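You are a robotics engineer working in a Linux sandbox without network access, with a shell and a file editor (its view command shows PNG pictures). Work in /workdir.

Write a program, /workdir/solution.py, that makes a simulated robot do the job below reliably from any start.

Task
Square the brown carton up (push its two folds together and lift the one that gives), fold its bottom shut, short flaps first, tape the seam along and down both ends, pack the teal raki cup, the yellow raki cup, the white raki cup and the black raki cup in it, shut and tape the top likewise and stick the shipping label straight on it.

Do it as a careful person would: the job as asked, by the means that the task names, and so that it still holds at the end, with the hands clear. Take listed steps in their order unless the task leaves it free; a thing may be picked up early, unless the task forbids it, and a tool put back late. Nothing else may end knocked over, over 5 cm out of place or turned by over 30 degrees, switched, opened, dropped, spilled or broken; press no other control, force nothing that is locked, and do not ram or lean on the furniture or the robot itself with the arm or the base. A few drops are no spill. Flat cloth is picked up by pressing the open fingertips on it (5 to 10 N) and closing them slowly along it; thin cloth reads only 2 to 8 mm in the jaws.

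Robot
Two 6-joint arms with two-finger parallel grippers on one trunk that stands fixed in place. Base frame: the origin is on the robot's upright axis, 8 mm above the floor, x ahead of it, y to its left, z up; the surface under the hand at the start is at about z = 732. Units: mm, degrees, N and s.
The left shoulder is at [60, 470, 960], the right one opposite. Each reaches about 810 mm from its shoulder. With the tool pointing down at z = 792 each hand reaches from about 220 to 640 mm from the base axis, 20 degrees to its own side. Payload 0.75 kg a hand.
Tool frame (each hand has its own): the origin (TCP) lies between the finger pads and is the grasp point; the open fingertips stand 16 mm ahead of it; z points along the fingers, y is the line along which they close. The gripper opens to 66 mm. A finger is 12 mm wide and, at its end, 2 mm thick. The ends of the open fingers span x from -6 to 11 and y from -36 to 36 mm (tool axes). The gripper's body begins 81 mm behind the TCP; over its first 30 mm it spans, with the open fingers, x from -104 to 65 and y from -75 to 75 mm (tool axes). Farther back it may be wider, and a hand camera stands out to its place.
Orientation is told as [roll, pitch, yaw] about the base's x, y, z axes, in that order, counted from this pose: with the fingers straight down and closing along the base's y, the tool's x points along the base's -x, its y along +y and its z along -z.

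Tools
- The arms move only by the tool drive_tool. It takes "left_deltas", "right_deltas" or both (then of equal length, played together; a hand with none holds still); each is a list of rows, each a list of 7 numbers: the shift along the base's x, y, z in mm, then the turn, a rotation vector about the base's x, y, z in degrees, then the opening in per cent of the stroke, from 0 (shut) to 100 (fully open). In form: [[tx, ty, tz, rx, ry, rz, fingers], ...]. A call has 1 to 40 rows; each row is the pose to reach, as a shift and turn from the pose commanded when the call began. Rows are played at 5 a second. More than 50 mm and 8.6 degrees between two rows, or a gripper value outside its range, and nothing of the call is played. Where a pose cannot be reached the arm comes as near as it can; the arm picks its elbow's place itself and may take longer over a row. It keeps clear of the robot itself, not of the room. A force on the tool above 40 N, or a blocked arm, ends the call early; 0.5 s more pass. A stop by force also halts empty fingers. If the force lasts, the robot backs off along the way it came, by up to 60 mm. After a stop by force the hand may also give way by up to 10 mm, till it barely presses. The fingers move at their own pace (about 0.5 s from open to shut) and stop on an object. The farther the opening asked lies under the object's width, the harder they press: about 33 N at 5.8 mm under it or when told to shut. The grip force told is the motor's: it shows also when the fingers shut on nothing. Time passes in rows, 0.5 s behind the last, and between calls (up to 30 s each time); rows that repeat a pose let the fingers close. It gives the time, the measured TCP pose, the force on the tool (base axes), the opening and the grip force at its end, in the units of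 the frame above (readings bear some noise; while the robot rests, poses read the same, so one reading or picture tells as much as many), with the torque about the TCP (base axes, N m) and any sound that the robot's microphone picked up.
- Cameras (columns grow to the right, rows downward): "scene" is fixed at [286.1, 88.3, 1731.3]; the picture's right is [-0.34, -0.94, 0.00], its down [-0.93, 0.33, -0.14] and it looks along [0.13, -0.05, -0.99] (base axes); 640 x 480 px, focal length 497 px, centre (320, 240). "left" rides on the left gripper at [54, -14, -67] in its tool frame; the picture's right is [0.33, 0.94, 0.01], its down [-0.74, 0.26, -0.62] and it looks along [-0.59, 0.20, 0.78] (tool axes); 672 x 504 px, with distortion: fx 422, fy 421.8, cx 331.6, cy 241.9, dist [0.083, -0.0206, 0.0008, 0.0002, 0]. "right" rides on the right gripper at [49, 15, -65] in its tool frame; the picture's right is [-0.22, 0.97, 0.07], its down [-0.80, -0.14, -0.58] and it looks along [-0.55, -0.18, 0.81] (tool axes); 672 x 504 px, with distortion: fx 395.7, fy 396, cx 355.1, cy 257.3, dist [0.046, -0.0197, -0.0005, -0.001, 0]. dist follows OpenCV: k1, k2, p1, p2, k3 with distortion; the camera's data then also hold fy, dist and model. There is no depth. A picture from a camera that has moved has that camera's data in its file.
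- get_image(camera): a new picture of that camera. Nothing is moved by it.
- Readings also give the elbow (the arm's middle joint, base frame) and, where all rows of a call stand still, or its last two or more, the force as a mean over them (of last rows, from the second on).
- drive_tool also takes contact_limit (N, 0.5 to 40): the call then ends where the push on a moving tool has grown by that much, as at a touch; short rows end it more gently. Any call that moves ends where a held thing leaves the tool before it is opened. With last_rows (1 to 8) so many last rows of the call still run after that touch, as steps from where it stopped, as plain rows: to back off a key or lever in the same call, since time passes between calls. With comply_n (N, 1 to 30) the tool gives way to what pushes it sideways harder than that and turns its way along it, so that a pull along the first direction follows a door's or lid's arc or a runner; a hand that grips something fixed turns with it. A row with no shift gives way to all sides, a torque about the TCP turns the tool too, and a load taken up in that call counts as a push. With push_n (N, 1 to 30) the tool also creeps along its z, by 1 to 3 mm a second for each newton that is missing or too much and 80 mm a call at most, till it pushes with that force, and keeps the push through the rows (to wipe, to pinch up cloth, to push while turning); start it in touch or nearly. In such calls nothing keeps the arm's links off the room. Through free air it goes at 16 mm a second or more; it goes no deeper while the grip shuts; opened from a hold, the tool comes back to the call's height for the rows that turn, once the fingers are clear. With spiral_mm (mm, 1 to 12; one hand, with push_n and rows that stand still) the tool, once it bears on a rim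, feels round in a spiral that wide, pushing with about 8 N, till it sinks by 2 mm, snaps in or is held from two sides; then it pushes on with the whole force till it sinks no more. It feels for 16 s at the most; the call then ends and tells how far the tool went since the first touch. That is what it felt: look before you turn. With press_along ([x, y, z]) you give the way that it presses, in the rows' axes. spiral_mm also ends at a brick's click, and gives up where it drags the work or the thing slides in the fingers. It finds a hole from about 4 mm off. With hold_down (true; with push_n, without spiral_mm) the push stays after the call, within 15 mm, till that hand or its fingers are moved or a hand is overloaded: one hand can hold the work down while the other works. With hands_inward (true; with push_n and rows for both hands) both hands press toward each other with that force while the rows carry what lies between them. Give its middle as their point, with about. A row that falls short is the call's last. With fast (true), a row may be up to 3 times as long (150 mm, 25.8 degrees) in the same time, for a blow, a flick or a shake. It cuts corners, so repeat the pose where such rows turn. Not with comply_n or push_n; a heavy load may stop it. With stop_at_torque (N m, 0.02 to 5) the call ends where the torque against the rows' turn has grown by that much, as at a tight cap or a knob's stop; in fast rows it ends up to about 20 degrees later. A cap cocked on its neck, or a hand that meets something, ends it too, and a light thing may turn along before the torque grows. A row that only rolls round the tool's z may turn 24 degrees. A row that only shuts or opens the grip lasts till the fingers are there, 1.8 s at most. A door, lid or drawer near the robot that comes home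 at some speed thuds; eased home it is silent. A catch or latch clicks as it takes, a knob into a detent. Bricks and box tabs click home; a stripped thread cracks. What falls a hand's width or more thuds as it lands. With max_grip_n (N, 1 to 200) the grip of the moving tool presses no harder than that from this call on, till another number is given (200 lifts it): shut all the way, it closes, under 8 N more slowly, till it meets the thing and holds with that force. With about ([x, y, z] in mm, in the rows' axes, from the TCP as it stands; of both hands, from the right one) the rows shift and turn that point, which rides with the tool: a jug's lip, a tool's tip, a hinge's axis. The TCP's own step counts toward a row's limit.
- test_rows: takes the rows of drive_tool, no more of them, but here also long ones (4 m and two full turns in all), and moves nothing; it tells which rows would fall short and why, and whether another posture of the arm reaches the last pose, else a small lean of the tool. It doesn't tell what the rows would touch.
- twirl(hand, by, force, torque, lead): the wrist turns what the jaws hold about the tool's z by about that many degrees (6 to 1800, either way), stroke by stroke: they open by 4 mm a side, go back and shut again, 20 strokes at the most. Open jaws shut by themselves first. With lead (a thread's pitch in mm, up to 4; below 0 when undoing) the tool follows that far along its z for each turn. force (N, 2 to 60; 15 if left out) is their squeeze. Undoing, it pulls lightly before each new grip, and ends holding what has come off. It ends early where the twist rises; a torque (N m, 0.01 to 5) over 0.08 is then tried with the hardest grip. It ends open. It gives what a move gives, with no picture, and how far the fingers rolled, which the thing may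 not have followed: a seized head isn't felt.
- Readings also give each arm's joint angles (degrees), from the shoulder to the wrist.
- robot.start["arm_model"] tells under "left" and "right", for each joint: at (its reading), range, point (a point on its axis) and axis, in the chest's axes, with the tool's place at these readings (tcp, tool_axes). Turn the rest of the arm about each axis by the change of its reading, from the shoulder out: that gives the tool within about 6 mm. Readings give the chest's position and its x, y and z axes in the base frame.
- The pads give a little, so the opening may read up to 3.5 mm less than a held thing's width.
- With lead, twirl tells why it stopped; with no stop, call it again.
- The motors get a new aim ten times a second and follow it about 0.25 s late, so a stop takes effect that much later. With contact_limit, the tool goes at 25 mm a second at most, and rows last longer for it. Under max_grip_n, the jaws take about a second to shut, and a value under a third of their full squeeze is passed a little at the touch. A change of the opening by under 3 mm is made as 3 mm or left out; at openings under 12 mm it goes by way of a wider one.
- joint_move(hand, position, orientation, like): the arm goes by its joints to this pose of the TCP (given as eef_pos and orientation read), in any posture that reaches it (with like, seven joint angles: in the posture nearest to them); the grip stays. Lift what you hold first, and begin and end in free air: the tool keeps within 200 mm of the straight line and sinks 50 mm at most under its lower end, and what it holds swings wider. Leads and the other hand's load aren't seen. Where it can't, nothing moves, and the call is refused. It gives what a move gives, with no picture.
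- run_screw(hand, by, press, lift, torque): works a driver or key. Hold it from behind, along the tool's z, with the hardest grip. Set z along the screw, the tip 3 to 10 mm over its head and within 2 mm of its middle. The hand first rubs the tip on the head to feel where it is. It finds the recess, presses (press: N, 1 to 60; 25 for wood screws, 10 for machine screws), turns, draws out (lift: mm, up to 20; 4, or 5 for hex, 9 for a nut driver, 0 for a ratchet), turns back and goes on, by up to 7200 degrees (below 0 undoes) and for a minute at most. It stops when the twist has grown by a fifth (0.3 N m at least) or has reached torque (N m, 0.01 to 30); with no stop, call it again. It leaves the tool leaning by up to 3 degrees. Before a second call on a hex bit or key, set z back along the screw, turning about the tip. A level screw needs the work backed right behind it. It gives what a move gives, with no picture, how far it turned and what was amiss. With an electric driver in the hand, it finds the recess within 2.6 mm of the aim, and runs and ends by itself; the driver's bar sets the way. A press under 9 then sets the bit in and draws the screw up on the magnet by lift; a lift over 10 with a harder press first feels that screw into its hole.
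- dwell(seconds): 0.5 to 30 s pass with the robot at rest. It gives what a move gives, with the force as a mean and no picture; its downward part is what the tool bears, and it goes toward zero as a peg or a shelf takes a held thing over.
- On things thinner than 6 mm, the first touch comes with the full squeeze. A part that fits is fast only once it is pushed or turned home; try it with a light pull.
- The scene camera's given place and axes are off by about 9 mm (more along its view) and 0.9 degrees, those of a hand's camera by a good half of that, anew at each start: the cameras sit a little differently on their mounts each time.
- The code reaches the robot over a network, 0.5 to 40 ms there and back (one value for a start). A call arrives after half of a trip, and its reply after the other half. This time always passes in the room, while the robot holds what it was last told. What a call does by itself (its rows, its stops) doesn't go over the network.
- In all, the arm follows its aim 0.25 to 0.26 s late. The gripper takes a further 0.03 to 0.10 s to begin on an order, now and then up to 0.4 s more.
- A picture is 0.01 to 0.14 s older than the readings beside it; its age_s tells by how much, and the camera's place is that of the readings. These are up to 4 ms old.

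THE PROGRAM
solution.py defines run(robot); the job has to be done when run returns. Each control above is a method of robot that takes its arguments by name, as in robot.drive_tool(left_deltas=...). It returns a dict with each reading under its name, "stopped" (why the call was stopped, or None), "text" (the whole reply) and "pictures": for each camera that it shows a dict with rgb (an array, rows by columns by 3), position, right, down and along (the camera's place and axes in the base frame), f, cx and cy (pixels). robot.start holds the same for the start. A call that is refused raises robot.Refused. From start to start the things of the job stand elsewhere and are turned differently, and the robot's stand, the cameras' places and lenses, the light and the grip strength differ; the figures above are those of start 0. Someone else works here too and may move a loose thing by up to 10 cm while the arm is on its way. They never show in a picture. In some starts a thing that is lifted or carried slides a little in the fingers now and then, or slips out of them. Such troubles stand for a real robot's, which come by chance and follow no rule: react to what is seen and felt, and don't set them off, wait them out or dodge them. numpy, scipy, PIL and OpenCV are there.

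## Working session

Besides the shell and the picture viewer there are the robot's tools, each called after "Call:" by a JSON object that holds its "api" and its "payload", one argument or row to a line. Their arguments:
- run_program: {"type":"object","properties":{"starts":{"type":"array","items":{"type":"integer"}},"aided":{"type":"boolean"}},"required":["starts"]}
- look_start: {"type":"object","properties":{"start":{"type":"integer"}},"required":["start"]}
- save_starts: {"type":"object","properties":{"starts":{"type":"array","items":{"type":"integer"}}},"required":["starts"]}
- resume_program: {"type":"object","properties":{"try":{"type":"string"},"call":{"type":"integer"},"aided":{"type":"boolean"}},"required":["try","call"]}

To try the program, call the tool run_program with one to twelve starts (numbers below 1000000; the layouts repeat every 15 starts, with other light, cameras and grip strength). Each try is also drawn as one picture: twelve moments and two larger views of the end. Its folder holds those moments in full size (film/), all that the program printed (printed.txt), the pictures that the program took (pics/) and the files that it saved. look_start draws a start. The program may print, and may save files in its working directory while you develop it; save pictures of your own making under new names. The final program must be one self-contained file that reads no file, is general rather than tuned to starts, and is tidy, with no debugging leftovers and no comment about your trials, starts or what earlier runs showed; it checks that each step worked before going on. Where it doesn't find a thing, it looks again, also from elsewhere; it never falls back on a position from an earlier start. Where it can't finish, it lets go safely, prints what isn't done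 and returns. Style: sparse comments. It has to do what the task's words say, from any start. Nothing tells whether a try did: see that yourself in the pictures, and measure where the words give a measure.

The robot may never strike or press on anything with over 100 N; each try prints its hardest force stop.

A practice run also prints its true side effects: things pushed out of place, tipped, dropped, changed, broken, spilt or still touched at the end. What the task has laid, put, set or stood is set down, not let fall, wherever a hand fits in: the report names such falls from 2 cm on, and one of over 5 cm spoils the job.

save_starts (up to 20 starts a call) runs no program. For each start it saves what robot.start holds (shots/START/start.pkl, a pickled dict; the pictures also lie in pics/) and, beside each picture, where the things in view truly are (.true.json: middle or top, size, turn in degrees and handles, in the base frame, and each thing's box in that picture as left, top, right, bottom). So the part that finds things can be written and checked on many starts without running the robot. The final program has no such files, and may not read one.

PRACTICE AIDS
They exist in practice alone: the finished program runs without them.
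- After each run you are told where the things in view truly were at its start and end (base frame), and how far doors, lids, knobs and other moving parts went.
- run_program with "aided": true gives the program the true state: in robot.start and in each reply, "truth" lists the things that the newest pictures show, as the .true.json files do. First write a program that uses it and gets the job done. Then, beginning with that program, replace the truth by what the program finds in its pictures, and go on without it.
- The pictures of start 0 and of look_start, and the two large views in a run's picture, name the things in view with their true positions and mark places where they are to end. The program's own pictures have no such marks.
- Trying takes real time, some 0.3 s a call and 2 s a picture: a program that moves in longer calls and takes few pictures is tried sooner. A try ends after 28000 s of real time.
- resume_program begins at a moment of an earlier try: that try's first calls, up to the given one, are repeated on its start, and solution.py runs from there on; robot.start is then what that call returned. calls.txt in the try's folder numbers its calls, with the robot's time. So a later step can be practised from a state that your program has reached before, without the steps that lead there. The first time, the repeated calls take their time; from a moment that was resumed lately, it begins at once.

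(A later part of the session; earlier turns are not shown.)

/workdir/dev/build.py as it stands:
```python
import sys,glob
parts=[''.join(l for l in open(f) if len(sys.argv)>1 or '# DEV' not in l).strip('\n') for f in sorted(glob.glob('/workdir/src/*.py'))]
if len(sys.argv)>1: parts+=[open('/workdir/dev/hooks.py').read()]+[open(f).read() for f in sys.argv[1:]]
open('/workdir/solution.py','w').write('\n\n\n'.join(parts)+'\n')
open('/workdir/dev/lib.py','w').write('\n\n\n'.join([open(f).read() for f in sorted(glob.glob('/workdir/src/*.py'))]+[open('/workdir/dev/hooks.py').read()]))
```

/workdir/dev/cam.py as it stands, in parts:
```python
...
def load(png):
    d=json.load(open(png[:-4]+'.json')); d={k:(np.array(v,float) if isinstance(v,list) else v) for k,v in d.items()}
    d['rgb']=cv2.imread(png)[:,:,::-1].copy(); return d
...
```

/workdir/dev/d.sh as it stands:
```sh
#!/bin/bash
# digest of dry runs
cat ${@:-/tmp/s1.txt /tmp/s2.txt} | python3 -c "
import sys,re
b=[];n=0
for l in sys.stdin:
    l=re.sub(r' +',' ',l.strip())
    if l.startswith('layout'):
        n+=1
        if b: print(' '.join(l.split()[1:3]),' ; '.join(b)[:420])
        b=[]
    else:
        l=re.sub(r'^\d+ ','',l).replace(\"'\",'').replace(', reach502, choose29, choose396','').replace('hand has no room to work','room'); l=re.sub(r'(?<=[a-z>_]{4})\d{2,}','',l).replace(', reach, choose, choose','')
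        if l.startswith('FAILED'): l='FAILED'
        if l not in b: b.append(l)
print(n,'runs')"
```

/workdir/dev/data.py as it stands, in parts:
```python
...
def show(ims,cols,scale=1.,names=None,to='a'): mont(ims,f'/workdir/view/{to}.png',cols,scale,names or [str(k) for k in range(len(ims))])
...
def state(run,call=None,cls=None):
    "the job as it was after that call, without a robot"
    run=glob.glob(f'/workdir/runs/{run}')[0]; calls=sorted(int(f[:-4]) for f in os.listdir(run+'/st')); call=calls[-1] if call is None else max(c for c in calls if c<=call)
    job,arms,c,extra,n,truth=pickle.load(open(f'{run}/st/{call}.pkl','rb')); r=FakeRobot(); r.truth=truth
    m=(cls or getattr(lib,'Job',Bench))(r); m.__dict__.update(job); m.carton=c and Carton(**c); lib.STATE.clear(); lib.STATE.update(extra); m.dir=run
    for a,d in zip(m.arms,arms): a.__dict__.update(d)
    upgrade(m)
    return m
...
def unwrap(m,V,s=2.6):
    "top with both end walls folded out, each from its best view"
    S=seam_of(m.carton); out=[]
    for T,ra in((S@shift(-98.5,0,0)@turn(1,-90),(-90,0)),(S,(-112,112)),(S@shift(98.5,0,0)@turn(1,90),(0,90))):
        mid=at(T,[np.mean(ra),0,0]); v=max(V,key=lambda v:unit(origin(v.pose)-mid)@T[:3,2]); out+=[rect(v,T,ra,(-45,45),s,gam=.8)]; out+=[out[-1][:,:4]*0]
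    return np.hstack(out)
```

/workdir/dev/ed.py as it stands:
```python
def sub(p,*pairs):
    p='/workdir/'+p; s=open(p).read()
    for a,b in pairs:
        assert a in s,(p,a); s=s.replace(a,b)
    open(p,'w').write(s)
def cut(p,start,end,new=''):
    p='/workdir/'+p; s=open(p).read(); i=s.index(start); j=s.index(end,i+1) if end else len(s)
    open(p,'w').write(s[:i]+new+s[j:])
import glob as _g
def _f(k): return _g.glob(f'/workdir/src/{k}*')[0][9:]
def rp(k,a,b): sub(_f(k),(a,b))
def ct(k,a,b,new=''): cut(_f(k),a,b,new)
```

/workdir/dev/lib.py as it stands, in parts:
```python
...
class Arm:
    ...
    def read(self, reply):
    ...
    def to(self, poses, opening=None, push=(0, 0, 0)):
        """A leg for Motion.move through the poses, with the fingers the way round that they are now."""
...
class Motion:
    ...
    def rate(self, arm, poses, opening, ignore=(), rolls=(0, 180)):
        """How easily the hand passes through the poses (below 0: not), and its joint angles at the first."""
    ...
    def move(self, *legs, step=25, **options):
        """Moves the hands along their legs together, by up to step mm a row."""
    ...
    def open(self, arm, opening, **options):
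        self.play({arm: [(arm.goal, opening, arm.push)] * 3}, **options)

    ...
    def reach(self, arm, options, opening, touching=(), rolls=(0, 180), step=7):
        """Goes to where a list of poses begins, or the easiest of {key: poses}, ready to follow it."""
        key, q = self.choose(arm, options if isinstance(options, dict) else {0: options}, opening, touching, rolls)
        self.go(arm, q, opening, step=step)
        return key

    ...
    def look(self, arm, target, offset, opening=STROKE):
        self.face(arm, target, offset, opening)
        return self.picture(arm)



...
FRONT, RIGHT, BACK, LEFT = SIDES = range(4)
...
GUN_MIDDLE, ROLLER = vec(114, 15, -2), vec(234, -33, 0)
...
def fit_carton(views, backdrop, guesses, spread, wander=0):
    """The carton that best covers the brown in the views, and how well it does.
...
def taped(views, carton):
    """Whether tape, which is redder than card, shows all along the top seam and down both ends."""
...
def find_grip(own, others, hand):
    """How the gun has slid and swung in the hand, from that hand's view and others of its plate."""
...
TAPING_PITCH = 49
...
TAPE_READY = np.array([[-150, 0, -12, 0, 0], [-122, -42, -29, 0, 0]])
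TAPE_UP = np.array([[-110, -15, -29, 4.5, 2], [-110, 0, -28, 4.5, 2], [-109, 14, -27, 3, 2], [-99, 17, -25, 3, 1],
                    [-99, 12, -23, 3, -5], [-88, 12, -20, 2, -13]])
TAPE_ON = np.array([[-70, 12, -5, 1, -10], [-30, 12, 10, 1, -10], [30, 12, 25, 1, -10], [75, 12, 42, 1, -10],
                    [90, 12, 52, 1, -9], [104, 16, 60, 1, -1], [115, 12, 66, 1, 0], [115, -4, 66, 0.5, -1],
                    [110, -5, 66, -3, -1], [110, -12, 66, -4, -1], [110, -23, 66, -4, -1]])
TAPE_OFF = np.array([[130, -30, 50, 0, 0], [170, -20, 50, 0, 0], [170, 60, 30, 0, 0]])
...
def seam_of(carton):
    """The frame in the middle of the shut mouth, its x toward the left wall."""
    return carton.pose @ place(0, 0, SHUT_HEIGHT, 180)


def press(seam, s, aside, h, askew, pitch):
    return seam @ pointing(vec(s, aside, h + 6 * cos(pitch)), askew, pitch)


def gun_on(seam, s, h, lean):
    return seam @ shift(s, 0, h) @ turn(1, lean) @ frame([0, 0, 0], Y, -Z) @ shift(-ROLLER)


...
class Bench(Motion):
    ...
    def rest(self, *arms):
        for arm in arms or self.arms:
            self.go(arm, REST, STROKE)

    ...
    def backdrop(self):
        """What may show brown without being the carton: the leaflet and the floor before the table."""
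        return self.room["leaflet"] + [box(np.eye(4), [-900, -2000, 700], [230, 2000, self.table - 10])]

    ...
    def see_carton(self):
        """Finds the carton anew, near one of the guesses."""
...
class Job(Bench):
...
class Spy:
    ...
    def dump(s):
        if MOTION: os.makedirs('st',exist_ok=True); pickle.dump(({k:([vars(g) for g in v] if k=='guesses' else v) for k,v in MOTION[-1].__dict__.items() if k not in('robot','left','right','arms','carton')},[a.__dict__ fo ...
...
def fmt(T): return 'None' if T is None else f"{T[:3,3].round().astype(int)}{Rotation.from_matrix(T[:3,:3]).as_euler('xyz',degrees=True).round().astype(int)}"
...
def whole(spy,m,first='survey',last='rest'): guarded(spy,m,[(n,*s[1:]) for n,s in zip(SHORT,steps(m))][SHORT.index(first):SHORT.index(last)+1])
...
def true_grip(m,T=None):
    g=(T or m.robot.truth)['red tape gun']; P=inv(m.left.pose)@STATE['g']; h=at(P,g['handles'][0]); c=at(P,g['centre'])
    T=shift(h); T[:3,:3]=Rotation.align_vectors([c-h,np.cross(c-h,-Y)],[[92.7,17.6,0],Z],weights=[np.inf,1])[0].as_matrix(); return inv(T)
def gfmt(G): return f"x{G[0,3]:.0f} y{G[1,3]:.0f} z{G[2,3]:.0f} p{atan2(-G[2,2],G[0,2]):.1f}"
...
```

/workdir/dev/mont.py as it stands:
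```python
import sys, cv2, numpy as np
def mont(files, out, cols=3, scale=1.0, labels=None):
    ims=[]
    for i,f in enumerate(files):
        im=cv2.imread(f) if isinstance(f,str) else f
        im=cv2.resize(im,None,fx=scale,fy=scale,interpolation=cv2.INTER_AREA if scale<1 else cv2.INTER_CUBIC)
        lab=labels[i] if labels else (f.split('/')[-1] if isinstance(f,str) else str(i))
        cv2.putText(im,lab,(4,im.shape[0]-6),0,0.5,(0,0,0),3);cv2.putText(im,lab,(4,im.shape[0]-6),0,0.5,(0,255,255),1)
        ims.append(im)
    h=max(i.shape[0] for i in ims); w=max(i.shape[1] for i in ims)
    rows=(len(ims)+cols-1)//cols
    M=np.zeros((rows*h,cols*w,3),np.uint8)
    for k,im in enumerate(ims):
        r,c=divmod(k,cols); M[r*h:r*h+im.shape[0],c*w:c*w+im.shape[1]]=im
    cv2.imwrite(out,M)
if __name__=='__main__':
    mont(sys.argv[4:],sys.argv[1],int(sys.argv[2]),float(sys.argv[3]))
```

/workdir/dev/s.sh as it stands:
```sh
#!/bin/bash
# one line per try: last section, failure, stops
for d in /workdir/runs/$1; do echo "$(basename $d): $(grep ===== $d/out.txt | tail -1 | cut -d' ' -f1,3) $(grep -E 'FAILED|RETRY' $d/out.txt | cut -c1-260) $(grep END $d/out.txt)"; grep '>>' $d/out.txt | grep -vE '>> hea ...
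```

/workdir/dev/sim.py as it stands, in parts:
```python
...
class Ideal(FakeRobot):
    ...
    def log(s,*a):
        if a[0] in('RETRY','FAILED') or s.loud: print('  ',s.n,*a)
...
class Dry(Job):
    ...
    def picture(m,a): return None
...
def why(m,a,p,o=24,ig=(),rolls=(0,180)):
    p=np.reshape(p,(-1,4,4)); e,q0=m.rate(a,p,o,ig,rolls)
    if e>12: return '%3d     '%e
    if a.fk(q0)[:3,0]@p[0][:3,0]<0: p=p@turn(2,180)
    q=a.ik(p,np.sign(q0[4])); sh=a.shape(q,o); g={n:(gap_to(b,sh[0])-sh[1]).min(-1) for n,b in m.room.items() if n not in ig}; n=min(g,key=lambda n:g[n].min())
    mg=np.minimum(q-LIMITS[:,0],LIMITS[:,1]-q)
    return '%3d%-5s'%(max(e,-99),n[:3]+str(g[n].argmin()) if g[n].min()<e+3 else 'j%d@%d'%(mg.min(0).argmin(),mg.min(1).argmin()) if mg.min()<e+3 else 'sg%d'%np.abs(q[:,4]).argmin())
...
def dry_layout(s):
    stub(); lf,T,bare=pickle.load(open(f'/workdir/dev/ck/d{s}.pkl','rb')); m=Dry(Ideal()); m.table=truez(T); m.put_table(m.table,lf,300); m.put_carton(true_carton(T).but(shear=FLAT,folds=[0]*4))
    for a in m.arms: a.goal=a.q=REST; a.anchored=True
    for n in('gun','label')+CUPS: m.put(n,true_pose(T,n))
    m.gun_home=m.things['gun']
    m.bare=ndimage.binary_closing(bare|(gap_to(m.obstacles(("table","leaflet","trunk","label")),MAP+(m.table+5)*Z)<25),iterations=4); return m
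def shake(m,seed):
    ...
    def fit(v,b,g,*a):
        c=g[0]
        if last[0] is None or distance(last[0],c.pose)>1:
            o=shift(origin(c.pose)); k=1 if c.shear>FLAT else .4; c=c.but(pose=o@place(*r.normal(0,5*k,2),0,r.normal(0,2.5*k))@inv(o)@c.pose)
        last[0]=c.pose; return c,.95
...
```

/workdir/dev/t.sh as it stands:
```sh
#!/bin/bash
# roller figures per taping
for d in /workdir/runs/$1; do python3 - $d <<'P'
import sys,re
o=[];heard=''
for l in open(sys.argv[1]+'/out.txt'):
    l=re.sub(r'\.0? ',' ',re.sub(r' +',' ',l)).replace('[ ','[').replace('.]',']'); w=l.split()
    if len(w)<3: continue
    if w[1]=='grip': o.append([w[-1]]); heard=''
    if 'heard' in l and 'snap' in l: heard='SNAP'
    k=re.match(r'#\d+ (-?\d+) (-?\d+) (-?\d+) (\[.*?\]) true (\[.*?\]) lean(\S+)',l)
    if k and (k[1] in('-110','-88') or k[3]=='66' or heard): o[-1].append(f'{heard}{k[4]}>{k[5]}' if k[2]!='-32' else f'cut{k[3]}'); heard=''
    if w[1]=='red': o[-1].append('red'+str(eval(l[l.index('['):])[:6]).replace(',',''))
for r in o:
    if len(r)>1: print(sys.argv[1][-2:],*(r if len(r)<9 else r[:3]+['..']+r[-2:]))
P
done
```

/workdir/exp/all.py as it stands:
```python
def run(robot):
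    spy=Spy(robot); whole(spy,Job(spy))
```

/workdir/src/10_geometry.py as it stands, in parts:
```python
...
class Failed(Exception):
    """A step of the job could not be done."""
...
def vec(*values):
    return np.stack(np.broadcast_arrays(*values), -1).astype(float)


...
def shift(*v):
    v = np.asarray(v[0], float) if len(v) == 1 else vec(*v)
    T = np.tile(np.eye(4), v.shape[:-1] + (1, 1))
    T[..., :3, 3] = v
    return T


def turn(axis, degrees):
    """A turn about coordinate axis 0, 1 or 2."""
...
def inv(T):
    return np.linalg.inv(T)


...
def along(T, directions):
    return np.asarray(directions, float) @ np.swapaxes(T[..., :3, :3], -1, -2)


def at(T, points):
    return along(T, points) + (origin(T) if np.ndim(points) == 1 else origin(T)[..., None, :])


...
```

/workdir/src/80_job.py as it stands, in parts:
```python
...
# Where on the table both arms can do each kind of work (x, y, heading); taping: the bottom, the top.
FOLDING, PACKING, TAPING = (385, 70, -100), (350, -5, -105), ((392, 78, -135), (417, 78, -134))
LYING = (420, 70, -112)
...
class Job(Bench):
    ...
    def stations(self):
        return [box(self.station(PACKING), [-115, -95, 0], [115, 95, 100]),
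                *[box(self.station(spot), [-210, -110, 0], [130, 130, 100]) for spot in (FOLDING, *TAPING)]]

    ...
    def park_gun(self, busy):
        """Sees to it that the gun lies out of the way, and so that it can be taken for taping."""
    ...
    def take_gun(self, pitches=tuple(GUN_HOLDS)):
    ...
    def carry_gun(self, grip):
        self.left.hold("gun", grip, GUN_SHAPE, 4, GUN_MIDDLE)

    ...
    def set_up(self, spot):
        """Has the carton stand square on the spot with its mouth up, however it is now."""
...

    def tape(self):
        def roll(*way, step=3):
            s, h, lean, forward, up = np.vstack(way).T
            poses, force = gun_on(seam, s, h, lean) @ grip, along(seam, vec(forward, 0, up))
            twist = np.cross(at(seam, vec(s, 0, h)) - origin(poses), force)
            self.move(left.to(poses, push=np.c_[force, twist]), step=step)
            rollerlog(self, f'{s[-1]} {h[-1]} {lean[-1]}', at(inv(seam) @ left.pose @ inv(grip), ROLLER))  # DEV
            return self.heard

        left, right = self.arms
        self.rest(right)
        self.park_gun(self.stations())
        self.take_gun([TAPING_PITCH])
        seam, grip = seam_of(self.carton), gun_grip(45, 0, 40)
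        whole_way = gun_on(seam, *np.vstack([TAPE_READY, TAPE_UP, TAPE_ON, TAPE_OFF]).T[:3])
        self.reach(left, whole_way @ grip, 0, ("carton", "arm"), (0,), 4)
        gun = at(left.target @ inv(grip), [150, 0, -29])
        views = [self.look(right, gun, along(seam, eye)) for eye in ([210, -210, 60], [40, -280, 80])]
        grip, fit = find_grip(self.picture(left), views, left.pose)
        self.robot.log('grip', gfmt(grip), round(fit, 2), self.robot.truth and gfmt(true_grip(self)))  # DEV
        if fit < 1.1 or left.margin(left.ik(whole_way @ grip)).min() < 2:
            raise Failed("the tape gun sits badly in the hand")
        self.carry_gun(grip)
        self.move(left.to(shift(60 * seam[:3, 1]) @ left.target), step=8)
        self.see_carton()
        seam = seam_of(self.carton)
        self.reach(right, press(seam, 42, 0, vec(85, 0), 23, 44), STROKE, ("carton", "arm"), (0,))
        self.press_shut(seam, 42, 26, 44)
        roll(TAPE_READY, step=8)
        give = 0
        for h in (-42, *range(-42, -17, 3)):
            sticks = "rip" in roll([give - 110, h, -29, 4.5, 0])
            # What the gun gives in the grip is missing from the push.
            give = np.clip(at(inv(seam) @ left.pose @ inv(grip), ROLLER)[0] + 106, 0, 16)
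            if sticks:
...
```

```bash
cd /workdir && python - <<'E'
import sys; sys.path.insert(0,'dev')
from ed import *
rp('80','''    def tape(self):
''','''    def present_gun(self):
        """Brings the gun to the carton and sees how it sits in the hand."""
        left, right = self.arms
        self.rest(right)
        self.park_gun(self.stations())
        self.take_gun([TAPING_PITCH])
        seam = seam_of(self.carton)
        self.reach(left, gun_on(seam, *np.r_[TAPE_READY[:1], TAPE_ON[:4]].T[:3]) @ left.grip, 0, ("carton", "arm"), (0,), 4)
        gun = at(left.target @ inv(left.grip), [150, 0, -29])
        views = [self.look(right, gun, along(seam, eye)) for eye in ([210, -210, 60], [40, -280, 80])]
        grip, fit = find_grip(self.picture(left), views, left.pose)
        self.robot.log('grip', gfmt(grip), round(fit, 2), self.robot.truth and gfmt(true_grip(self)))  # DEV
        if fit < 1.1:
            raise Failed("the tape gun sits badly in the hand")
        self.carry_gun(grip)
        self.move(left.to(shift(60 * seam[:3, 1]) @ left.target), step=8)

    def taping_grip(self, seam):
        """The grip on the gun, canted about the roller as little as brings its whole way within reach."""
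        way = gun_on(seam, *np.vstack([TAPE_READY, TAPE_UP, TAPE_ON, TAPE_OFF]).T[:3])
        grips = shift(ROLLER) @ turn(1, vec(0, 2.5, -2.5, 5, -5)) @ shift(-ROLLER) @ self.left.grip
        eases = [min(self.rate(self.left, way @ grip, 0, ("carton", "arm"), (0,))[0], 5) for grip in grips]
        self.robot.log('cant', np.array(eases))  # DEV
        if max(eases) < -2:
            raise Failed("the seam is out of reach")
        return grips[np.argmax(eases)]

    def tape(self):
''')
ct('80','''        self.rest(right)
        self.park_gun(self.stations())
        self.take_gun([TAPING_PITCH])
        seam, grip =''','''        self.reach(right, press(seam, 42, 0, vec(85''','''        if self.carton.folds[BACK] < 80:
            self.set_up(TAPING[self.carton.sealed])
        self.present_gun()
        self.see_carton()
        seam = seam_of(self.carton)
        grip = self.taping_grip(seam)
''')
s=open('/workdir/dev/sim.py').read().replace('r.normal(0,5*k,2),0,r.normal(0,2.5*k)','r.normal(1,4*k,2),0,r.normal(0,1.8*k)'); open('/workdir/dev/sim.py','w').write(s)
E
sed -n '/    def tape(self)/,/# The label/p' src/80_job.py | grep -v DEV; grep -n "def distance" -A4 src/10_geometry.py; python dev/build.py exp/all.py; cd dev; export OMP_NUM_THREADS=1 OPENBLAS_NUM_THREADS=1; (nohup python sim.py '[17,19,21,22,24,27,30,35,*range(75,83)]' > /tmp/s1.txt 2>&1 &) ; (nohup python sim.py '[45,53,56,57,60,61,62,70,*range(83,91)]' > /tmp/s2.txt 2>&1 &) ; sleep 540; ./d.sh
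```

```text
    def tape(self):
        def roll(*way, step=3):
            s, h, lean, forward, up = np.vstack(way).T
            poses, force = gun_on(seam, s, h, lean) @ grip, along(seam, vec(forward, 0, up))
            twist = np.cross(at(seam, vec(s, 0, h)) - origin(poses), force)
            self.move(left.to(poses, push=np.c_[force, twist]), step=step)
            return self.heard

        left, right = self.arms
        if self.carton.folds[BACK] < 80:
            self.set_up(TAPING[self.carton.sealed])
        self.present_gun()
        self.see_carton()
        seam = seam_of(self.carton)
        grip = self.taping_grip(seam)
        self.reach(right, press(seam, 42, 0, vec(85, 0), 23, 44), STROKE, ("carton", "arm"), (0,))
        self.press_shut(seam, 42, 26, 44)
        roll(TAPE_READY, step=8)
        give = 0
        for h in (-42, *range(-42, -17, 3)):
            sticks = "rip" in roll([give - 110, h, -29, 4.5, 0])
            # What the gun gives in the grip is missing from the push.
            give = np.clip(at(inv(seam) @ left.pose @ inv(grip), ROLLER)[0] + 106, 0, 16)
            if sticks:
                break
        else:
            raise Failed("the tape does not stick")
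        self.put_carton(*[self.carton.but(folds=folds) for folds in (SHUT, TAPED)])
        roll(TAPE_UP[:2] + [give, 0, 0, 0, 0], TAPE_UP[2:])
        self.move(right.to([press(seam, 48, 0, 25, 42, 44), press(seam, 30, -56, 35, 48, 40)]), step=8)
        self.move(right.to(press(seam, -10, -48, 20, 55, 35), 0), step=12)
        self.move(right.to(press(seam, -10, -48, 0, 55, 35), push=-18 * Z), step=5)
        roll(TAPE_ON, step=4)
        end = next((h for h in range(-28, -40, -3) if roll([110, h, 66, -4, -1])), -40)
        for lean in range(60, 19, -5):
            if "snap" in roll([110, end - 1, lean, -3, 0]):
                break
        roll(TAPE_OFF, step=6)
        self.move(right.to(press(seam, -10, -48, 70, 55, 35)), step=6)
        self.lay_gun(self.things["gun"])
        views = self.see_carton()
        if not taped(views, self.carton):
            self.put_carton(*[self.carton.but(folds=folds) for folds in (SHUT, TAPED)])
            raise Failed("the tape does not lie all along the seam")
        self.put_carton(self.carton.but(folds=TAPED))

    # The label
121:def distance(A, B):
122-    d = difference(A, B)
123-    return max(norm(d[:3]), 4 * norm(d[3:]))
124-
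125-
17 2 RETRY the seam is out of reach [tape, taping_grip] ; FAILED
19 4 RETRY the seam is out of reach [tape, taping_grip] ; FAILED
30 runs
```

```bash
cd /workdir && dev/d.sh; ./p <<'E'
from sim import *
for s in(17,19):
    m=dry_layout(s%15); shake(m,s); m.tight=0
    def tg(seam,m=m):
        try: return Job.taping_grip(m,seam)
        except Failed:
            way = gun_on(seam, *np.vstack([TAPE_READY, TAPE_UP, TAPE_ON, TAPE_OFF]).T[:3]); grips = shift(ROLLER) @ turn(1, vec(0, 2.5, -2.5, 5, -5)) @ shift(-ROLLER) @ m.left.grip
            print(s,fmt(m.carton.pose),m.carton.sealed,round(m.table),gfmt(m.left.grip),m.left.base_error,[why(m,m.left,way@g,22,("carton","arm"),(0,)) for g in grips]); raise ValueError
    m.taping_grip=tg
    try: whole(m.robot,m,'square')
    except ValueError: pass
E
```

```text
17 2 RETRY the seam is out of reach [tape, taping_grip] ; FAILED
19 4 RETRY the seam is out of reach [tape, taping_grip] ; FAILED
30 runs
17 [409  87 784][   0    0 -138] True 736 x45 y0 z0 p33.0 [ 1.4 -1.4 -0.5] [' -2tru1 ', ' -3tru1 ', ' -5tru1 ', ' -4tru1 ', ' -6j1@18']
19 [412  76 778][   0    0 -137] True 730 x45 y0 z0 p33.0 [ 0.2 -4.  -1. ] [' -2tru1 ', ' -2tru1 ', ' -4tru1 ', ' -3tru1 ', ' -6j1@18']
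```

```bash
cd /workdir && sed -i 's/(417, 78, -134)/(419, 77, -133)/' src/80_job.py && python dev/build.py exp/all.py; pkill -f sim.py
```

```text
(no output)
```

Call:
{"api": "run_program", "payload": {
  "starts": [62,73,56,63,66,72],
  "aided": true
}}

```text
start 62: the program ran to its end; ended at 2758 s after 1166 calls; force stops 0; side effects: none; picture: runs/099_start62/film.png
truly, at the start (base frame, mm): teal raki cup middle [293.0, -21.0, 759.0], turned 92.0 degrees; brown carton inside top [313.0, 206.0, 807.0], turned -17.0 degrees; yellow raki cup middle [289.0, 56.0, 759.0], turned -7.0 degrees; white raki cup middle [538.0, -15.0, 759.0], turned -163.0 degrees; black raki cup middle [279.0, -201.0, 759.0], turned -142.0 degrees; shipping label middle [467.0, -158.0, 809.0], turned -69.0 degrees; label feeder middle [491.0, -148.0, 771.0], turned -69.0 degrees; brown carton back bottom flap middle [435.0, 126.0, 744.0], turned to 0.0 degrees (shut 90.0, open 0.0); brown carton back wall middle [459.0, 204.0, 744.0], turned to 178.0 degrees (shut 90.0, open 0.0); brown carton front bottom flap middle [301.0, 166.0, 735.0], turned to -0.0 degrees (shut 90.0, open 0.0); brown carton left bottom flap middle [278.0, 177.0, 742.0], turned to 0.0 degrees (shut 90.0, open 0.0); brown carton left wall middle [301.0, 252.0, 742.0], turned to 2.0 degrees (shut 90.0, open 0.0); brown carton back top flap middle [482.0, 282.0, 744.0], turned to 0.0 degrees (shut 90.0, open 0.0); brown carton front top flap middle [348.0, 322.0, 735.0], turned to -0.0 degrees (shut 90.0, open 0.0); brown carton left top flap middle [323.0, 326.0, 742.0], turned to 0.0 degrees (shut 90.0, open 0.0); red tape gun middle [444.0, 459.0, 763.0], turned -43.0 degrees
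truly, at the end (base frame, mm): brown carton middle [479.0, 34.0, 781.0], turned -132.0 degrees; shipping label middle [467.0, -158.0, 809.0], turned -69.0 degrees; blue t-shirt middle [401.0, -504.0, 760.0], its own corners (two of the hem, then the upper outer ends) [[345.0, -524.0, 739.0], [373.0, -479.0, 735.0], [408.0, -538.0, 735.0], [408.0, -359.0, 741.0]], the middle of its top edge [443.0, -469.0, 735.0], 20% lying open; red tape gun middle [456.0, 611.0, 763.0], turned -8.0 degrees; clay rosette middle [350.0, 761.0, 762.0], turned -125.0 degrees; clay leaf middle [426.0, 765.0, 763.0], turned -139.0 degrees; slate slab middle [410.0, 790.0, 746.0], turned -93.0 degrees; clay leaf middle [412.0, 829.0, 763.0], turned -93.0 degrees; loop handle middle [489.0, 806.0, 773.0], turned 1.0 degrees
truly, parts that move: brown carton back bottom flap turns from 90 (shut) to 0 (open) degrees: 0 at the start, -7.4 to 90.3 on the way, 90 at the end; brown carton back wall turns from 90 (shut) to 0 (open) degrees: 178 at the start, 45 to 178 on the way, 90.3 at the end; brown carton front bottom flap turns from 90 (shut) to 0 (open) degrees: -0 at the start, -1.3 to 90.3 on the way, 90 at the end; brown carton left bottom flap turns from 90 (shut) to 0 (open) degrees: 0 at the start, 0 to 104.5 on the way, 89.7 at the end; brown carton left wall turns from 90 (shut) to 0 (open) degrees: 2 at the start, 2 to 135 on the way, 89.7 at the end; brown carton back top flap turns from 90 (shut) to 0 (open) degrees: 0 at the start, -0.6 to 90.3 on the way, 90.2 at the end; brown carton front top flap turns from 90 (shut) to 0 (open) degrees: -0 at the start, -5.6 to 90.3 on the way, 90.3 at the end; brown carton left top flap turns from 90 (shut) to 0 (open) degrees: 0 at the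 start, 0 to 102.5 on the way, 90 at the end

start 73: the program ran to its end; ended at 2092 s after 899 calls; force stops 0; side effects: none; picture: runs/099_start73/film.png
truly, at the start (base frame, mm): teal raki cup middle [433.0, -301.0, 770.0], turned 134.0 degrees; brown carton inside top [437.0, 274.0, 818.0], turned -79.0 degrees; yellow raki cup middle [517.0, 2.0, 770.0], turned -104.0 degrees; white raki cup middle [355.0, -33.0, 770.0], turned -45.0 degrees; black raki cup middle [342.0, 139.0, 770.0], turned 177.0 degrees; shipping label middle [603.0, -181.0, 820.0], turned -103.0 degrees; brown carton back bottom flap middle [423.0, 129.0, 755.0], turned to 0.0 degrees (shut 90.0, open 0.0); brown carton front bottom flap middle [396.0, 266.0, 746.0], turned to -0.0 degrees (shut 90.0, open 0.0); brown carton left bottom flap middle [395.0, 292.0, 752.0], turned to 0.0 degrees (shut 90.0, open 0.0); blue t-shirt middle [554.0, -578.0, 771.0], its own corners (two of the hem, then the upper outer ends) [[500.0, -602.0, 750.0], [525.0, -555.0, 746.0], [564.0, -611.0, 745.0], [550.0, -432.0, 751.0]], the middle of its top edge [593.0, -539.0, 746.0], 20% lying open; brown carton back wall middle [503.0, 145.0, 755.0], turned to 178.0 degrees (shut 90.0, open 0.0); brown carton left wall middle [471.0, 307.0, 752.0], turned to 2.0 degrees (shut 90.0, open 0.0); brown carton back top flap middle [582.0, 161.0, 755.0], turned to 0.0 degrees (shut 90.0, open 0.0); folded orange t-shirt middle [503.0, -974.0, 775.0], turned -88.0 degrees; brown carton left top flap middle [547.0, 322.0, 752.0], turned to 0.0 degrees (shut 90.0, open 0.0); brown carton front top flap middle [555.0, 298.0, 746.0], turned to -0.0 degrees (shut 90.0, open 0.0)
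truly, at the end (base frame, mm): brown carton middle [477.0, 29.0, 792.0], turned -132.0 degrees; shipping label middle [443.0, 60.0, 839.0], turned -40.0 degrees; red tape gun middle [492.0, 479.0, 773.0], turned 13.0 degrees; clay rosette middle [448.0, 676.0, 774.0], turned -74.0 degrees; blue t-shirt middle [554.0, -578.0, 771.0], its own corners (two of the hem, then the upper outer ends) [[500.0, -602.0, 750.0], [525.0, -555.0, 746.0], [564.0, -611.0, 745.0], [550.0, -432.0, 751.0]], the middle of its top edge [593.0, -539.0, 746.0], 20% lying open; clay rosette middle [426.0, 749.0, 774.0], turned -74.0 degrees; clay leaf middle [521.0, 698.0, 775.0], turned -74.0 degrees; slate slab middle [510.0, 734.0, 758.0], turned -74.0 degrees; clay leaf middle [500.0, 771.0, 775.0], turned -74.0 degrees; loop handle middle [595.0, 720.0, 785.0], turned 16.0 degrees
truly, parts that move: brown carton back bottom flap turns from 90 (shut) to 0 (open) degrees: 0 at the start, -9.5 to 90.3 on the way, 90 at the end; brown carton front bottom flap turns from 90 (shut) to 0 (open) degrees: -0 at the start, -0 to 90.4 on the way, 90 at the end; brown carton left bottom flap turns from 90 (shut) to 0 (open) degrees: 0 at the start, 0 to 104.7 on the way, 89.7 at the end; brown carton back wall turns from 90 (shut) to 0 (open) degrees: 178 at the start, 45 to 178 on the way, 90.7 at the end; brown carton left wall turns from 90 (shut) to 0 (open) degrees: 2 at the start, 2 to 135 on the way, 89.3 at the end; brown carton back top flap turns from 90 (shut) to 0 (open) degrees: 0 at the start, -8.3 to 90.3 on the way, 90.2 at the end; brown carton left top flap turns from 90 (shut) to 0 (open) degrees: 0 at the start, 0 to 103.9 on the way, 89.9 at the end; brown carton front top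 flap turns from 90 (shut) to 0 (open) degrees: -0 at the start, -10.9 to 90.3 on the way, 90.3 at the end

start 56: the program ran to its end; ended at 1958 s after 822 calls; force stops 0; side effects: none; picture: runs/099_start56/film.png
truly, at the start (base frame, mm): brown carton middle [459.0, 250.0, 747.0], turned -61.0 degrees; teal raki cup middle [561.0, -29.0, 770.0], turned -171.0 degrees; brown carton inside top [424.0, 231.0, 818.0], turned -61.0 degrees; yellow raki cup middle [312.0, 23.0, 770.0], turned -32.0 degrees; white raki cup middle [291.0, -247.0, 770.0], turned -114.0 degrees; black raki cup middle [327.0, -100.0, 770.0], turned -91.0 degrees; shipping label middle [521.0, -149.0, 820.0], turned -108.0 degrees; brown carton left bottom flap middle [379.0, 234.0, 753.0], turned to 0.0 degrees (shut 90.0, open 0.0); brown carton front bottom flap middle [388.0, 210.0, 747.0], turned to 0.0 degrees (shut 90.0, open 0.0); brown carton back bottom flap middle [456.0, 88.0, 756.0], turned to 0.0 degrees (shut 90.0, open 0.0); brown carton left wall middle [446.0, 272.0, 753.0], turned to 2.0 degrees (shut 90.0, open 0.0); brown carton right bottom flap middle [472.0, 68.0, 749.0], turned to -0.0 degrees (shut 90.0, open 0.0); brown carton back wall middle [527.0, 128.0, 756.0], turned to 178.0 degrees (shut 90.0, open 0.0); brown carton left top flap middle [514.0, 310.0, 753.0], turned to 0.0 degrees (shut 90.0, open 0.0); brown carton front top flap middle [530.0, 290.0, 747.0], turned to 0.0 degrees (shut 90.0, open 0.0); brown carton back top flap middle [598.0, 168.0, 756.0], turned to 0.0 degrees (shut 90.0, open 0.0)
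truly, at the end (base frame, mm): brown carton middle [475.0, 27.0, 792.0], turned -132.0 degrees; shipping label middle [443.0, 61.0, 840.0], turned -42.0 degrees; blue t-shirt middle [474.0, -583.0, 771.0], its own corners (two of the hem, then the upper outer ends) [[419.0, -605.0, 751.0], [445.0, -559.0, 747.0], [483.0, -616.0, 746.0], [473.0, -437.0, 752.0]], the middle of its top edge [514.0, -545.0, 747.0], 20% lying open; red tape gun middle [499.0, 452.0, 774.0], turned -14.0 degrees; slate slab middle [415.0, 710.0, 758.0], turned -90.0 degrees
truly, parts that move: brown carton left bottom flap turns from 90 (shut) to 0 (open) degrees: 0 at the start, 0 to 106.2 on the way, 89.7 at the end; brown carton front bottom flap turns from 90 (shut) to 0 (open) degrees: 0 at the start, 0 to 90.3 on the way, 90 at the end; brown carton back bottom flap turns from 90 (shut) to 0 (open) degrees: 0 at the start, -10.6 to 90.3 on the way, 90 at the end; brown carton left wall turns from 90 (shut) to 0 (open) degrees: 2 at the start, 2 to 135 on the way, 89.8 at the end; brown carton right bottom flap turns from 90 (shut) to 0 (open) degrees: -0 at the start, -0.1 to 106.7 on the way, 89.7 at the end; brown carton back wall turns from 90 (shut) to 0 (open) degrees: 178 at the start, 45 to 178 on the way, 90.2 at the end; brown carton left top flap turns from 90 (shut) to 0 (open) degrees: 0 at the start, 0 to 105.9 on the way, 89.9 at the end; brown carton front top flap turns from 90 (shut) to 0 (open) degrees: 0 at the start, -10.9 to 90.3 on the way, 90.3 at the end

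start 63: the program ran to its end; ended at 2220 s after 958 calls; force stops 0; side effects: none; picture: runs/099_start63/film.png
truly, at the start (base frame, mm): brown carton middle [471.0, 156.0, 741.0], turned -95.0 degrees; teal raki cup middle [430.0, -141.0, 765.0], turned 25.0 degrees; brown carton inside top [432.0, 160.0, 813.0], turned -95.0 degrees; yellow raki cup middle [452.0, -264.0, 765.0], turned 112.0 degrees; white raki cup middle [488.0, -180.0, 765.0], turned 62.0 degrees; black raki cup middle [478.0, -359.0, 765.0], turned 111.0 degrees; shipping label middle [593.0, -312.0, 815.0], turned -50.0 degrees; brown carton back bottom flap middle [377.0, 25.0, 750.0], turned to 0.0 degrees (shut 90.0, open 0.0); brown carton right bottom flap middle [379.0, -1.0, 744.0], turned to -0.0 degrees (shut 90.0, open 0.0); brown carton front bottom flap middle [390.0, 164.0, 741.0], turned to -0.0 degrees (shut 90.0, open 0.0); brown carton left bottom flap middle [397.0, 189.0, 748.0], turned to 0.0 degrees (shut 90.0, open 0.0); brown carton back wall middle [458.0, 17.0, 750.0], turned to 178.0 degrees (shut 90.0, open 0.0); brown carton right wall middle [456.0, -8.0, 744.0], turned to 2.0 degrees (shut 90.0, open 0.0); brown carton left wall middle [474.0, 181.0, 748.0], turned to 2.0 degrees (shut 90.0, open 0.0); label feeder middle [613.0, -295.0, 777.0], turned -50.0 degrees; brown carton back top flap middle [539.0, 9.0, 750.0], turned to 0.0 degrees (shut 90.0, open 0.0)
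truly, at the end (base frame, mm): brown carton middle [487.0, 30.0, 787.0], turned -132.0 degrees; shipping label middle [455.0, 62.0, 835.0], turned -42.0 degrees; red tape gun middle [485.0, 385.0, 769.0], turned 6.0 degrees; blue t-shirt middle [614.0, -647.0, 766.0], its own corners (two of the hem, then the upper outer ends) [[562.0, -676.0, 745.0], [582.0, -627.0, 741.0], [627.0, -679.0, 741.0], [595.0, -502.0, 747.0]], the middle of its top edge [649.0, -605.0, 741.0], 20% lying open
truly, parts that move: brown carton back bottom flap turns from 90 (shut) to 0 (open) degrees: 0 at the start, -7.7 to 90.3 on the way, 90 at the end; brown carton right bottom flap turns from 90 (shut) to 0 (open) degrees: -0 at the start, -0 to 105.2 on the way, 89.7 at the end; brown carton front bottom flap turns from 90 (shut) to 0 (open) degrees: -0 at the start, -0 to 90.3 on the way, 90 at the end; brown carton left bottom flap turns from 90 (shut) to 0 (open) degrees: 0 at the start, 0 to 105.5 on the way, 89.7 at the end; brown carton back wall turns from 90 (shut) to 0 (open) degrees: 178 at the start, 45 to 178 on the way, 90.5 at the end; brown carton right wall turns from 90 (shut) to 0 (open) degrees: 2 at the start, 2 to 91.3 on the way, 89.5 at the end; brown carton left wall turns from 90 (shut) to 0 (open) degrees: 2 at the start, 2 to 135 on the way, 89.5 at the end; brown carton back top flap turns from 90 (shut) to 0 (open) degrees: 0 at the start, -8.3 to 90.3 on the way, 90.1 at the end

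start 66: the program ran to its end; ended at 1935 s after 861 calls; force stops 0; side effects: none; picture: runs/099_start66/film.png
truly, at the start (base frame, mm): brown carton middle [390.0, 214.0, 749.0], turned -59.0 degrees; teal raki cup middle [431.0, -74.0, 773.0], turned -154.0 degrees; brown carton inside top [356.0, 194.0, 821.0], turned -59.0 degrees; yellow raki cup middle [589.0, -26.0, 773.0], turned -177.0 degrees; white raki cup middle [358.0, -27.0, 773.0], turned 64.0 degrees; black raki cup middle [519.0, -14.0, 773.0], turned 145.0 degrees; shipping label middle [560.0, -167.0, 823.0], turned -120.0 degrees; brown carton left wall middle [377.0, 236.0, 756.0], turned to 2.0 degrees (shut 90.0, open 0.0); brown carton left top flap middle [443.0, 276.0, 756.0], turned to 0.0 degrees (shut 90.0, open 0.0); brown carton front top flap middle [459.0, 257.0, 749.0], turned to -0.0 degrees (shut 90.0, open 0.0); brown carton left bottom flap middle [311.0, 195.0, 756.0], turned to 0.0 degrees (shut 90.0, open 0.0); brown carton front bottom flap middle [320.0, 172.0, 749.0], turned to -0.0 degrees (shut 90.0, open 0.0); brown carton back wall middle [463.0, 95.0, 758.0], turned to 178.0 degrees (shut 90.0, open 0.0); blue t-shirt middle [509.0, -532.0, 774.0], its own corners (two of the hem, then the upper outer ends) [[454.0, -555.0, 753.0], [479.0, -509.0, 749.0], [518.0, -566.0, 749.0], [507.0, -386.0, 755.0]], the middle of its top edge [548.0, -494.0, 749.0], 20% lying open; brown carton back top flap middle [532.0, 137.0, 758.0], turned to 0.0 degrees (shut 90.0, open 0.0); brown carton back bottom flap middle [394.0, 53.0, 758.0], turned to 0.0 degrees (shut 90.0, open 0.0)
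truly, at the end (base frame, mm): brown carton middle [479.0, 31.0, 795.0], turned -132.0 degrees; shipping label middle [446.0, 61.0, 842.0], turned -42.0 degrees; blue t-shirt middle [509.0, -532.0, 774.0], its own corners (two of the hem, then the upper outer ends) [[454.0, -555.0, 753.0], [479.0, -509.0, 749.0], [518.0, -566.0, 749.0], [507.0, -386.0, 755.0]], the middle of its top edge [548.0, -494.0, 749.0], 20% lying open; clay rosette middle [359.0, 719.0, 777.0], turned -90.0 degrees; red tape gun middle [500.0, 513.0, 776.0], turned -5.0 degrees; clay leaf middle [437.0, 720.0, 777.0], turned -90.0 degrees; loop handle middle [516.0, 720.0, 789.0], turned 0.0 degrees; clay rosette middle [358.0, 801.0, 777.0], turned -90.0 degrees; slate slab middle [437.0, 760.0, 760.0], turned -90.0 degrees; clay leaf middle [437.0, 801.0, 777.0], turned -90.0 degrees; loop handle middle [515.0, 802.0, 789.0], turned 0.0 degrees
truly, parts that move: brown carton left wall turns from 90 (shut) to 0 (open) degrees: 2 at the start, 2 to 135 on the way, 89.6 at the end; brown carton left top flap turns from 90 (shut) to 0 (open) degrees: 0 at the start, 0 to 105.1 on the way, 89.9 at the end; brown carton front top flap turns from 90 (shut) to 0 (open) degrees: -0 at the start, -10.7 to 90.3 on the way, 90.3 at the end; brown carton left bottom flap turns from 90 (shut) to 0 (open) degrees: 0 at the start, 0 to 104.9 on the way, 89.7 at the end; brown carton front bottom flap turns from 90 (shut) to 0 (open) degrees: -0 at the start, -0 to 90.3 on the way, 90 at the end; brown carton back wall turns from 90 (shut) to 0 (open) degrees: 178 at the start, 45 to 178 on the way, 90.4 at the end; brown carton back top flap turns from 90 (shut) to 0 (open) degrees: 0 at the start,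 -12.2 to 90.3 on the way, 90.2 at the end; brown carton back bottom flap turns from 90 (shut) to 0 (open) degrees: 0 at the start, -9.8 to 90.3 on the way, 90 at the end

start 72: the program ran to its end; ended at 2515 s after 1119 calls; force stops 0; side effects: none; picture: runs/099_start72/film.png
truly, at the start (base frame, mm): teal raki cup middle [409.0, -262.0, 759.0], turned -95.0 degrees; brown carton inside top [466.0, 252.0, 808.0], turned -114.0 degrees; yellow raki cup middle [411.0, -136.0, 759.0], turned 41.0 degrees; white raki cup middle [419.0, -71.0, 759.0], turned 65.0 degrees; black raki cup middle [302.0, -256.0, 759.0], turned -63.0 degrees; shipping label middle [578.0, -192.0, 809.0], turned -95.0 degrees; brown carton back bottom flap middle [371.0, 141.0, 745.0], turned to 0.0 degrees (shut 90.0, open 0.0); brown carton back wall middle [445.0, 108.0, 745.0], turned to 178.0 degrees (shut 90.0, open 0.0); brown carton right wall middle [435.0, 85.0, 738.0], turned to 2.0 degrees (shut 90.0, open 0.0); brown carton back top flap middle [519.0, 75.0, 745.0], turned to 0.0 degrees (shut 90.0, open 0.0); brown carton right top flap middle [505.0, 53.0, 738.0], turned to -0.0 degrees (shut 90.0, open 0.0); label feeder middle [604.0, -195.0, 772.0], turned -95.0 degrees; brown carton front bottom flap middle [428.0, 269.0, 736.0], turned to -0.0 degrees (shut 90.0, open 0.0); brown carton left bottom flap middle [442.0, 290.0, 742.0], turned to 0.0 degrees (shut 90.0, open 0.0); brown carton left wall middle [513.0, 258.0, 742.0], turned to 2.0 degrees (shut 90.0, open 0.0); brown carton front top flap middle [577.0, 202.0, 736.0], turned to -0.0 degrees (shut 90.0, open 0.0)
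truly, at the end (base frame, mm): brown carton middle [481.0, 28.0, 782.0], turned -131.0 degrees; shipping label middle [449.0, 56.0, 829.0], turned -40.0 degrees; red tape gun middle [449.0, 448.0, 763.0], turned 21.0 degrees; blue t-shirt middle [516.0, -578.0, 761.0], its own corners (two of the hem, then the upper outer ends) [[461.0, -601.0, 740.0], [487.0, -555.0, 736.0], [525.0, -612.0, 735.0], [515.0, -433.0, 741.0]], the middle of its top edge [556.0, -541.0, 736.0], 20% lying open; clay rosette middle [371.0, 755.0, 764.0], turned -90.0 degrees; loop handle middle [529.0, 674.0, 775.0], turned 0.0 degrees; slate slab middle [450.0, 714.0, 747.0], turned -90.0 degrees
truly, parts that move: brown carton back bottom flap turns from 90 (shut) to 0 (open) degrees: 0 at the start, -14.3 to 90.3 on the way, 90 at the end; brown carton back wall turns from 90 (shut) to 0 (open) degrees: 178 at the start, 45 to 178 on the way, 90.3 at the end; brown carton right wall turns from 90 (shut) to 0 (open) degrees: 2 at the start, 2 to 135 on the way, 89.7 at the end; brown carton back top flap turns from 90 (shut) to 0 (open) degrees: 0 at the start, -7.3 to 90.3 on the way, 90.2 at the end; brown carton right top flap turns from 90 (shut) to 0 (open) degrees: -0 at the start, -0.1 to 105.9 on the way, 89.9 at the end; brown carton front bottom flap turns from 90 (shut) to 0 (open) degrees: -0 at the start, -0.1 to 90.3 on the way, 90 at the end; brown carton left bottom flap turns from 90 (shut) to 0 (open) degrees: 0 at the start, 0 to 102.6 on the way, 89.7 at the end; brown carton left wall turns from 90 (shut) to 0 (open) degrees: 2 at the start, 2 to 135 on the way, 89.7 at the end
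```

```bash
cd /workdir; dev/s.sh '099_*' | cut -c1-200; dev/t.sh '099_*'
```

```text
099_start56: #820 rest  #822 END t 1957.7 cpu 128
099_start62: #819 tape2 #440 RETRY the tape does not lie all along the seam ['tape2117']
#893 RETRY the tape does not lie all along the seam ['tape2117']
#985 RETRY the tape does not lie all along the seam ['tape2117']
#1075 RETRY the tape does not lie all along the seam ['tape2117']
#1163 RETRY the tape does not lie all along the seam ['tape2117']
#1166 FAILED the tape does not lie all along the seam #1166 END t 2758.4 cpu 172
099_start63: #956 rest #724 RETRY stopped in row 4 (left hand): the held thing left the tool; the commanded pose is now the measured one ['tape2112', 'lay_gun1739', 'reach501', 'go488', 'play425']
#844 RETRY the label is not in the hand ['stick_label2152'] #958 END t 2220.2 cpu 151
#724 >> heard: thud | stopped in row 4 (left hand): the held thing left the tool; the commanded pose is now the measured one
#834 >> right hand out of reach, approached as far as the arm can: row 31 (row 31: the arm can't take that pose from this posture; short by 17.0 mm and 2.0 degrees)
099_start66: #859 rest  #861 END t 1934.7 cpu 128
099_start72: #1117 rest #114 RETRY stopped in row 3 (right hand): the held thing left the tool; the commanded pose is now the measured one ['set_up1896', 'square1843', 'make_room1586', 'park_cup1614',
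#461 RETRY stopped in row 5 (left hand): the held thing left the tool; the commanded pose is now the measured one ['tape2083', 'present_gun2051', 'reach501', 'go488', 'play425']
#553 RETRY stopped in row 24 (left hand): the held thing left the tool; the commanded pose is now the measured one ['tape2112', 'lay_gun1739', 'reach501', 'go488', 'play425'] #1119 END t 2515.3 cpu 18
#114 >> stopped in row 3 (right hand): the held thing left the tool; the commanded pose is now the measured one
#461 >> heard: thud | stopped in row 5 (left hand): the held thing left the tool; the commanded pose is now the measured one
#553 >> stopped in row 24 (left hand): the held thing left the tool; the commanded pose is now the measured one
099_start73: #896 rest #144 RETRY the left hand missed the black cup ['set_up1896', 'square1843', 'make_room1586', 'park_cup1613', 'take_cup1657', 'grasp448'] #899 END t 2092.3 cpu 157
56 p48.5 [-107 -3 -42]>[-111 -4 -46] [-82 1 8]>[-73 -4 14] [109 -1 -27]>[112 -4 -34] [109 -1 -31]>[112 -5 -38] [109 -1 -34]>[113 -5 -42] cut40 red[126 125 125 115 114 114]
56 p47.4 [-107 -3 -42]>[-111 -2 -45] [-80 0 8]>[-73 0 13] [108 -0 -26]>[112 -1 -35] [108 -1 -31]>[111 -1 -39] [108 -1 -34]>[112 -1 -43] cut45 red[118 117 117 116 114 114]
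62 p34.5 [-101 -4 -40]>[-109 -4 -43] [-83 1 5]>[-74 -0 13] [105 1 -26]>[112 1 -39] [105 1 -32]>[113 1 -46] SNAP[101 -0 -30]>[114 -0 -40] red[109 105 104]
62 p34.0 [-99 -4 -41]>[-111 -4 -45] [-82 1 5]>[-74 0 15] .. SNAP[104 1 -43]>[114 2 -53] red[108 107 106 118 115 114]
62 p33.2 [-100 -4 -41]>[-110 0 -44] SNAP[-81 3 6]>[-75 5 13] [105 -1 -27]>[113 1 -41] [105 1 -33]>[111 3 -45] SNAP[105 1 -34]>[113 3 -48] cut45 red[106 105]
62 p33.6 [-101 -3 -40]>[-111 -1 -43] SNAP[-80 3 6]>[-73 3 14] [104 1 -26]>[113 2 -42] [104 1 -32]>[112 2 -47] SNAP[104 1 -35]>[112 2 -49] cut45 red[106 105 104]
62 p34.2 [-101 -4 -42]>[-110 -1 -46] SNAP[-80 3 6]>[-72 3 14] [105 -1 -26]>[113 -1 -43] [105 0 -33]>[113 -0 -49] SNAP[105 1 -34]>[113 -0 -51] cut45 red[106 105 104]
62 p34.1 [-101 -4 -39]>[-110 3 -42] SNAP[-81 4 5]>[-74 8 13] [103 1 -26]>[112 4 -41] [103 1 -33]>[112 4 -47] SNAP[100 -0 -30]>[113 3 -39] red[105 104]
63 p36.7 [-104 -4 -42]>[-111 -9 -48] [-82 -0 6]>[-71 -6 13] [103 -1 -26]>[112 -7 -39] [103 -1 -31]>[112 -7 -44] SNAP[101 -1 -31]>[114 -8 -39] red[129 127 126 119 118 118]
63 p35.4 SNAP[-101 -5 -41]>[-111 1 -47] SNAP[-81 1 6]>[-73 6 13] [104 -1 -26]>[112 6 -36] [103 -0 -32]>[112 7 -44] SNAP[102 -1 -30]>[114 7 -36]
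63 p36.7 [-100 -4 -41]>[-111 0 -44] SNAP[-81 1 6]>[-74 5 14] [106 -0 -27]>[113 0 -43] SNAP[105 0 -33]>[112 1 -49] SNAP[101 1 -32]>[113 0 -43] red[122 118 116 119 119 117]
66 p48.3 [-105 -3 -42]>[-110 -2 -44] [-79 1 7]>[-74 -3 13] .. SNAP[109 -0 -41]>[114 -9 -42] red[127 126 126 115 114 115]
66 p48.3 [-105 -4 -43]>[-110 -4 -45] [-79 1 6]>[-71 -1 14] [109 -0 -27]>[112 -3 -31] [109 0 -33]>[112 -3 -38] [109 0 -36]>[112 -3 -41] cut40 red[118 116 116 119 117 115]
72 p49.0 [-106 -2 -43]>[-110 -6 -48] [-82 0 8]>[-72 -6 13] [111 -2 -28]>[113 -6 -37] [110 -2 -32]>[111 -6 -40] SNAP[106 -1 -32]>[113 -7 -39]
72 p48.9 [-106 -3 -43]>[-110 -6 -43] [-81 1 6]>[-73 -5 13] .. SNAP[107 -1 -37]>[115 -6 -40] red[127 126 126 113 112 113]
72 p48.7 SNAP[-106 -4 -44]>[-112 -5 -48] SNAP[-80 -0 7]>[-71 -7 13] [109 -0 -29]>[111 -6 -37] [109 -0 -33]>[111 -6 -41] SNAP[106 -1 -32]>[113 -7 -38] red[118 116 115 116 113 113]
73 p48.6 [-105 -3 -42]>[-111 -11 -43] [-82 2 4]>[-76 -8 13] .. SNAP[106 -0 -37]>[113 -6 -39] red[132 130 129 117 114 114]
73 p48.4 [-105 -3 -42]>[-111 -3 -45] [-80 2 6]>[-70 -3 13] [109 -0 -28]>[111 -2 -35] [109 -0 -33]>[111 -2 -40] SNAP[107 -0 -31]>[114 -3 -36] red[131 126 126 117 116 116]
```

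```bash
cd /workdir && cat >> dev/data.py <<'E'
def tapes(pat):
    rows=[]
    for run in sorted(glob.glob('/workdir/runs/'+pat)):
        for c in [int(l.split()[0][1:]) for l in open(run+'/out.txt') if ' red ' in l]:
            m=state(os.path.basename(run),c-1); V=views(m,c-20,c)[-4:]
            m.carton,fit=fit_carton(V,m.backdrop(),m.guesses,(15,15,0,6,5)); rows.append((run.split('start')[1],c,V,m))
    return rows
E
grep ' red ' runs/099_start62/out.txt; ./p <<'E'
rows=tapes('099*')
show([unwrap(m,V,1.3) for a,b,V,m in rows],3,1.,[f'{a} {b}' for a,b,_,_ in rows])
pickle.dump(pickle.load(open('/workdir/dev/ck/taped.pkl','rb'))+[(a,b,V,vars(m.carton)) for a,b,V,m in rows],open('/workdir/dev/ck/taped2.pkl','wb'))
E
```

```text
#440 red [109, 105, 104]
#535 red [108, 107, 106, 118, 115, 114, 125, 126, 125, 128, 126, 125, 124, 122, 124, 123, 123]
#893 red [106, 105]
#985 red [106, 105, 104]
#1075 red [106, 105, 104]
#1163 red [105, 104]
```

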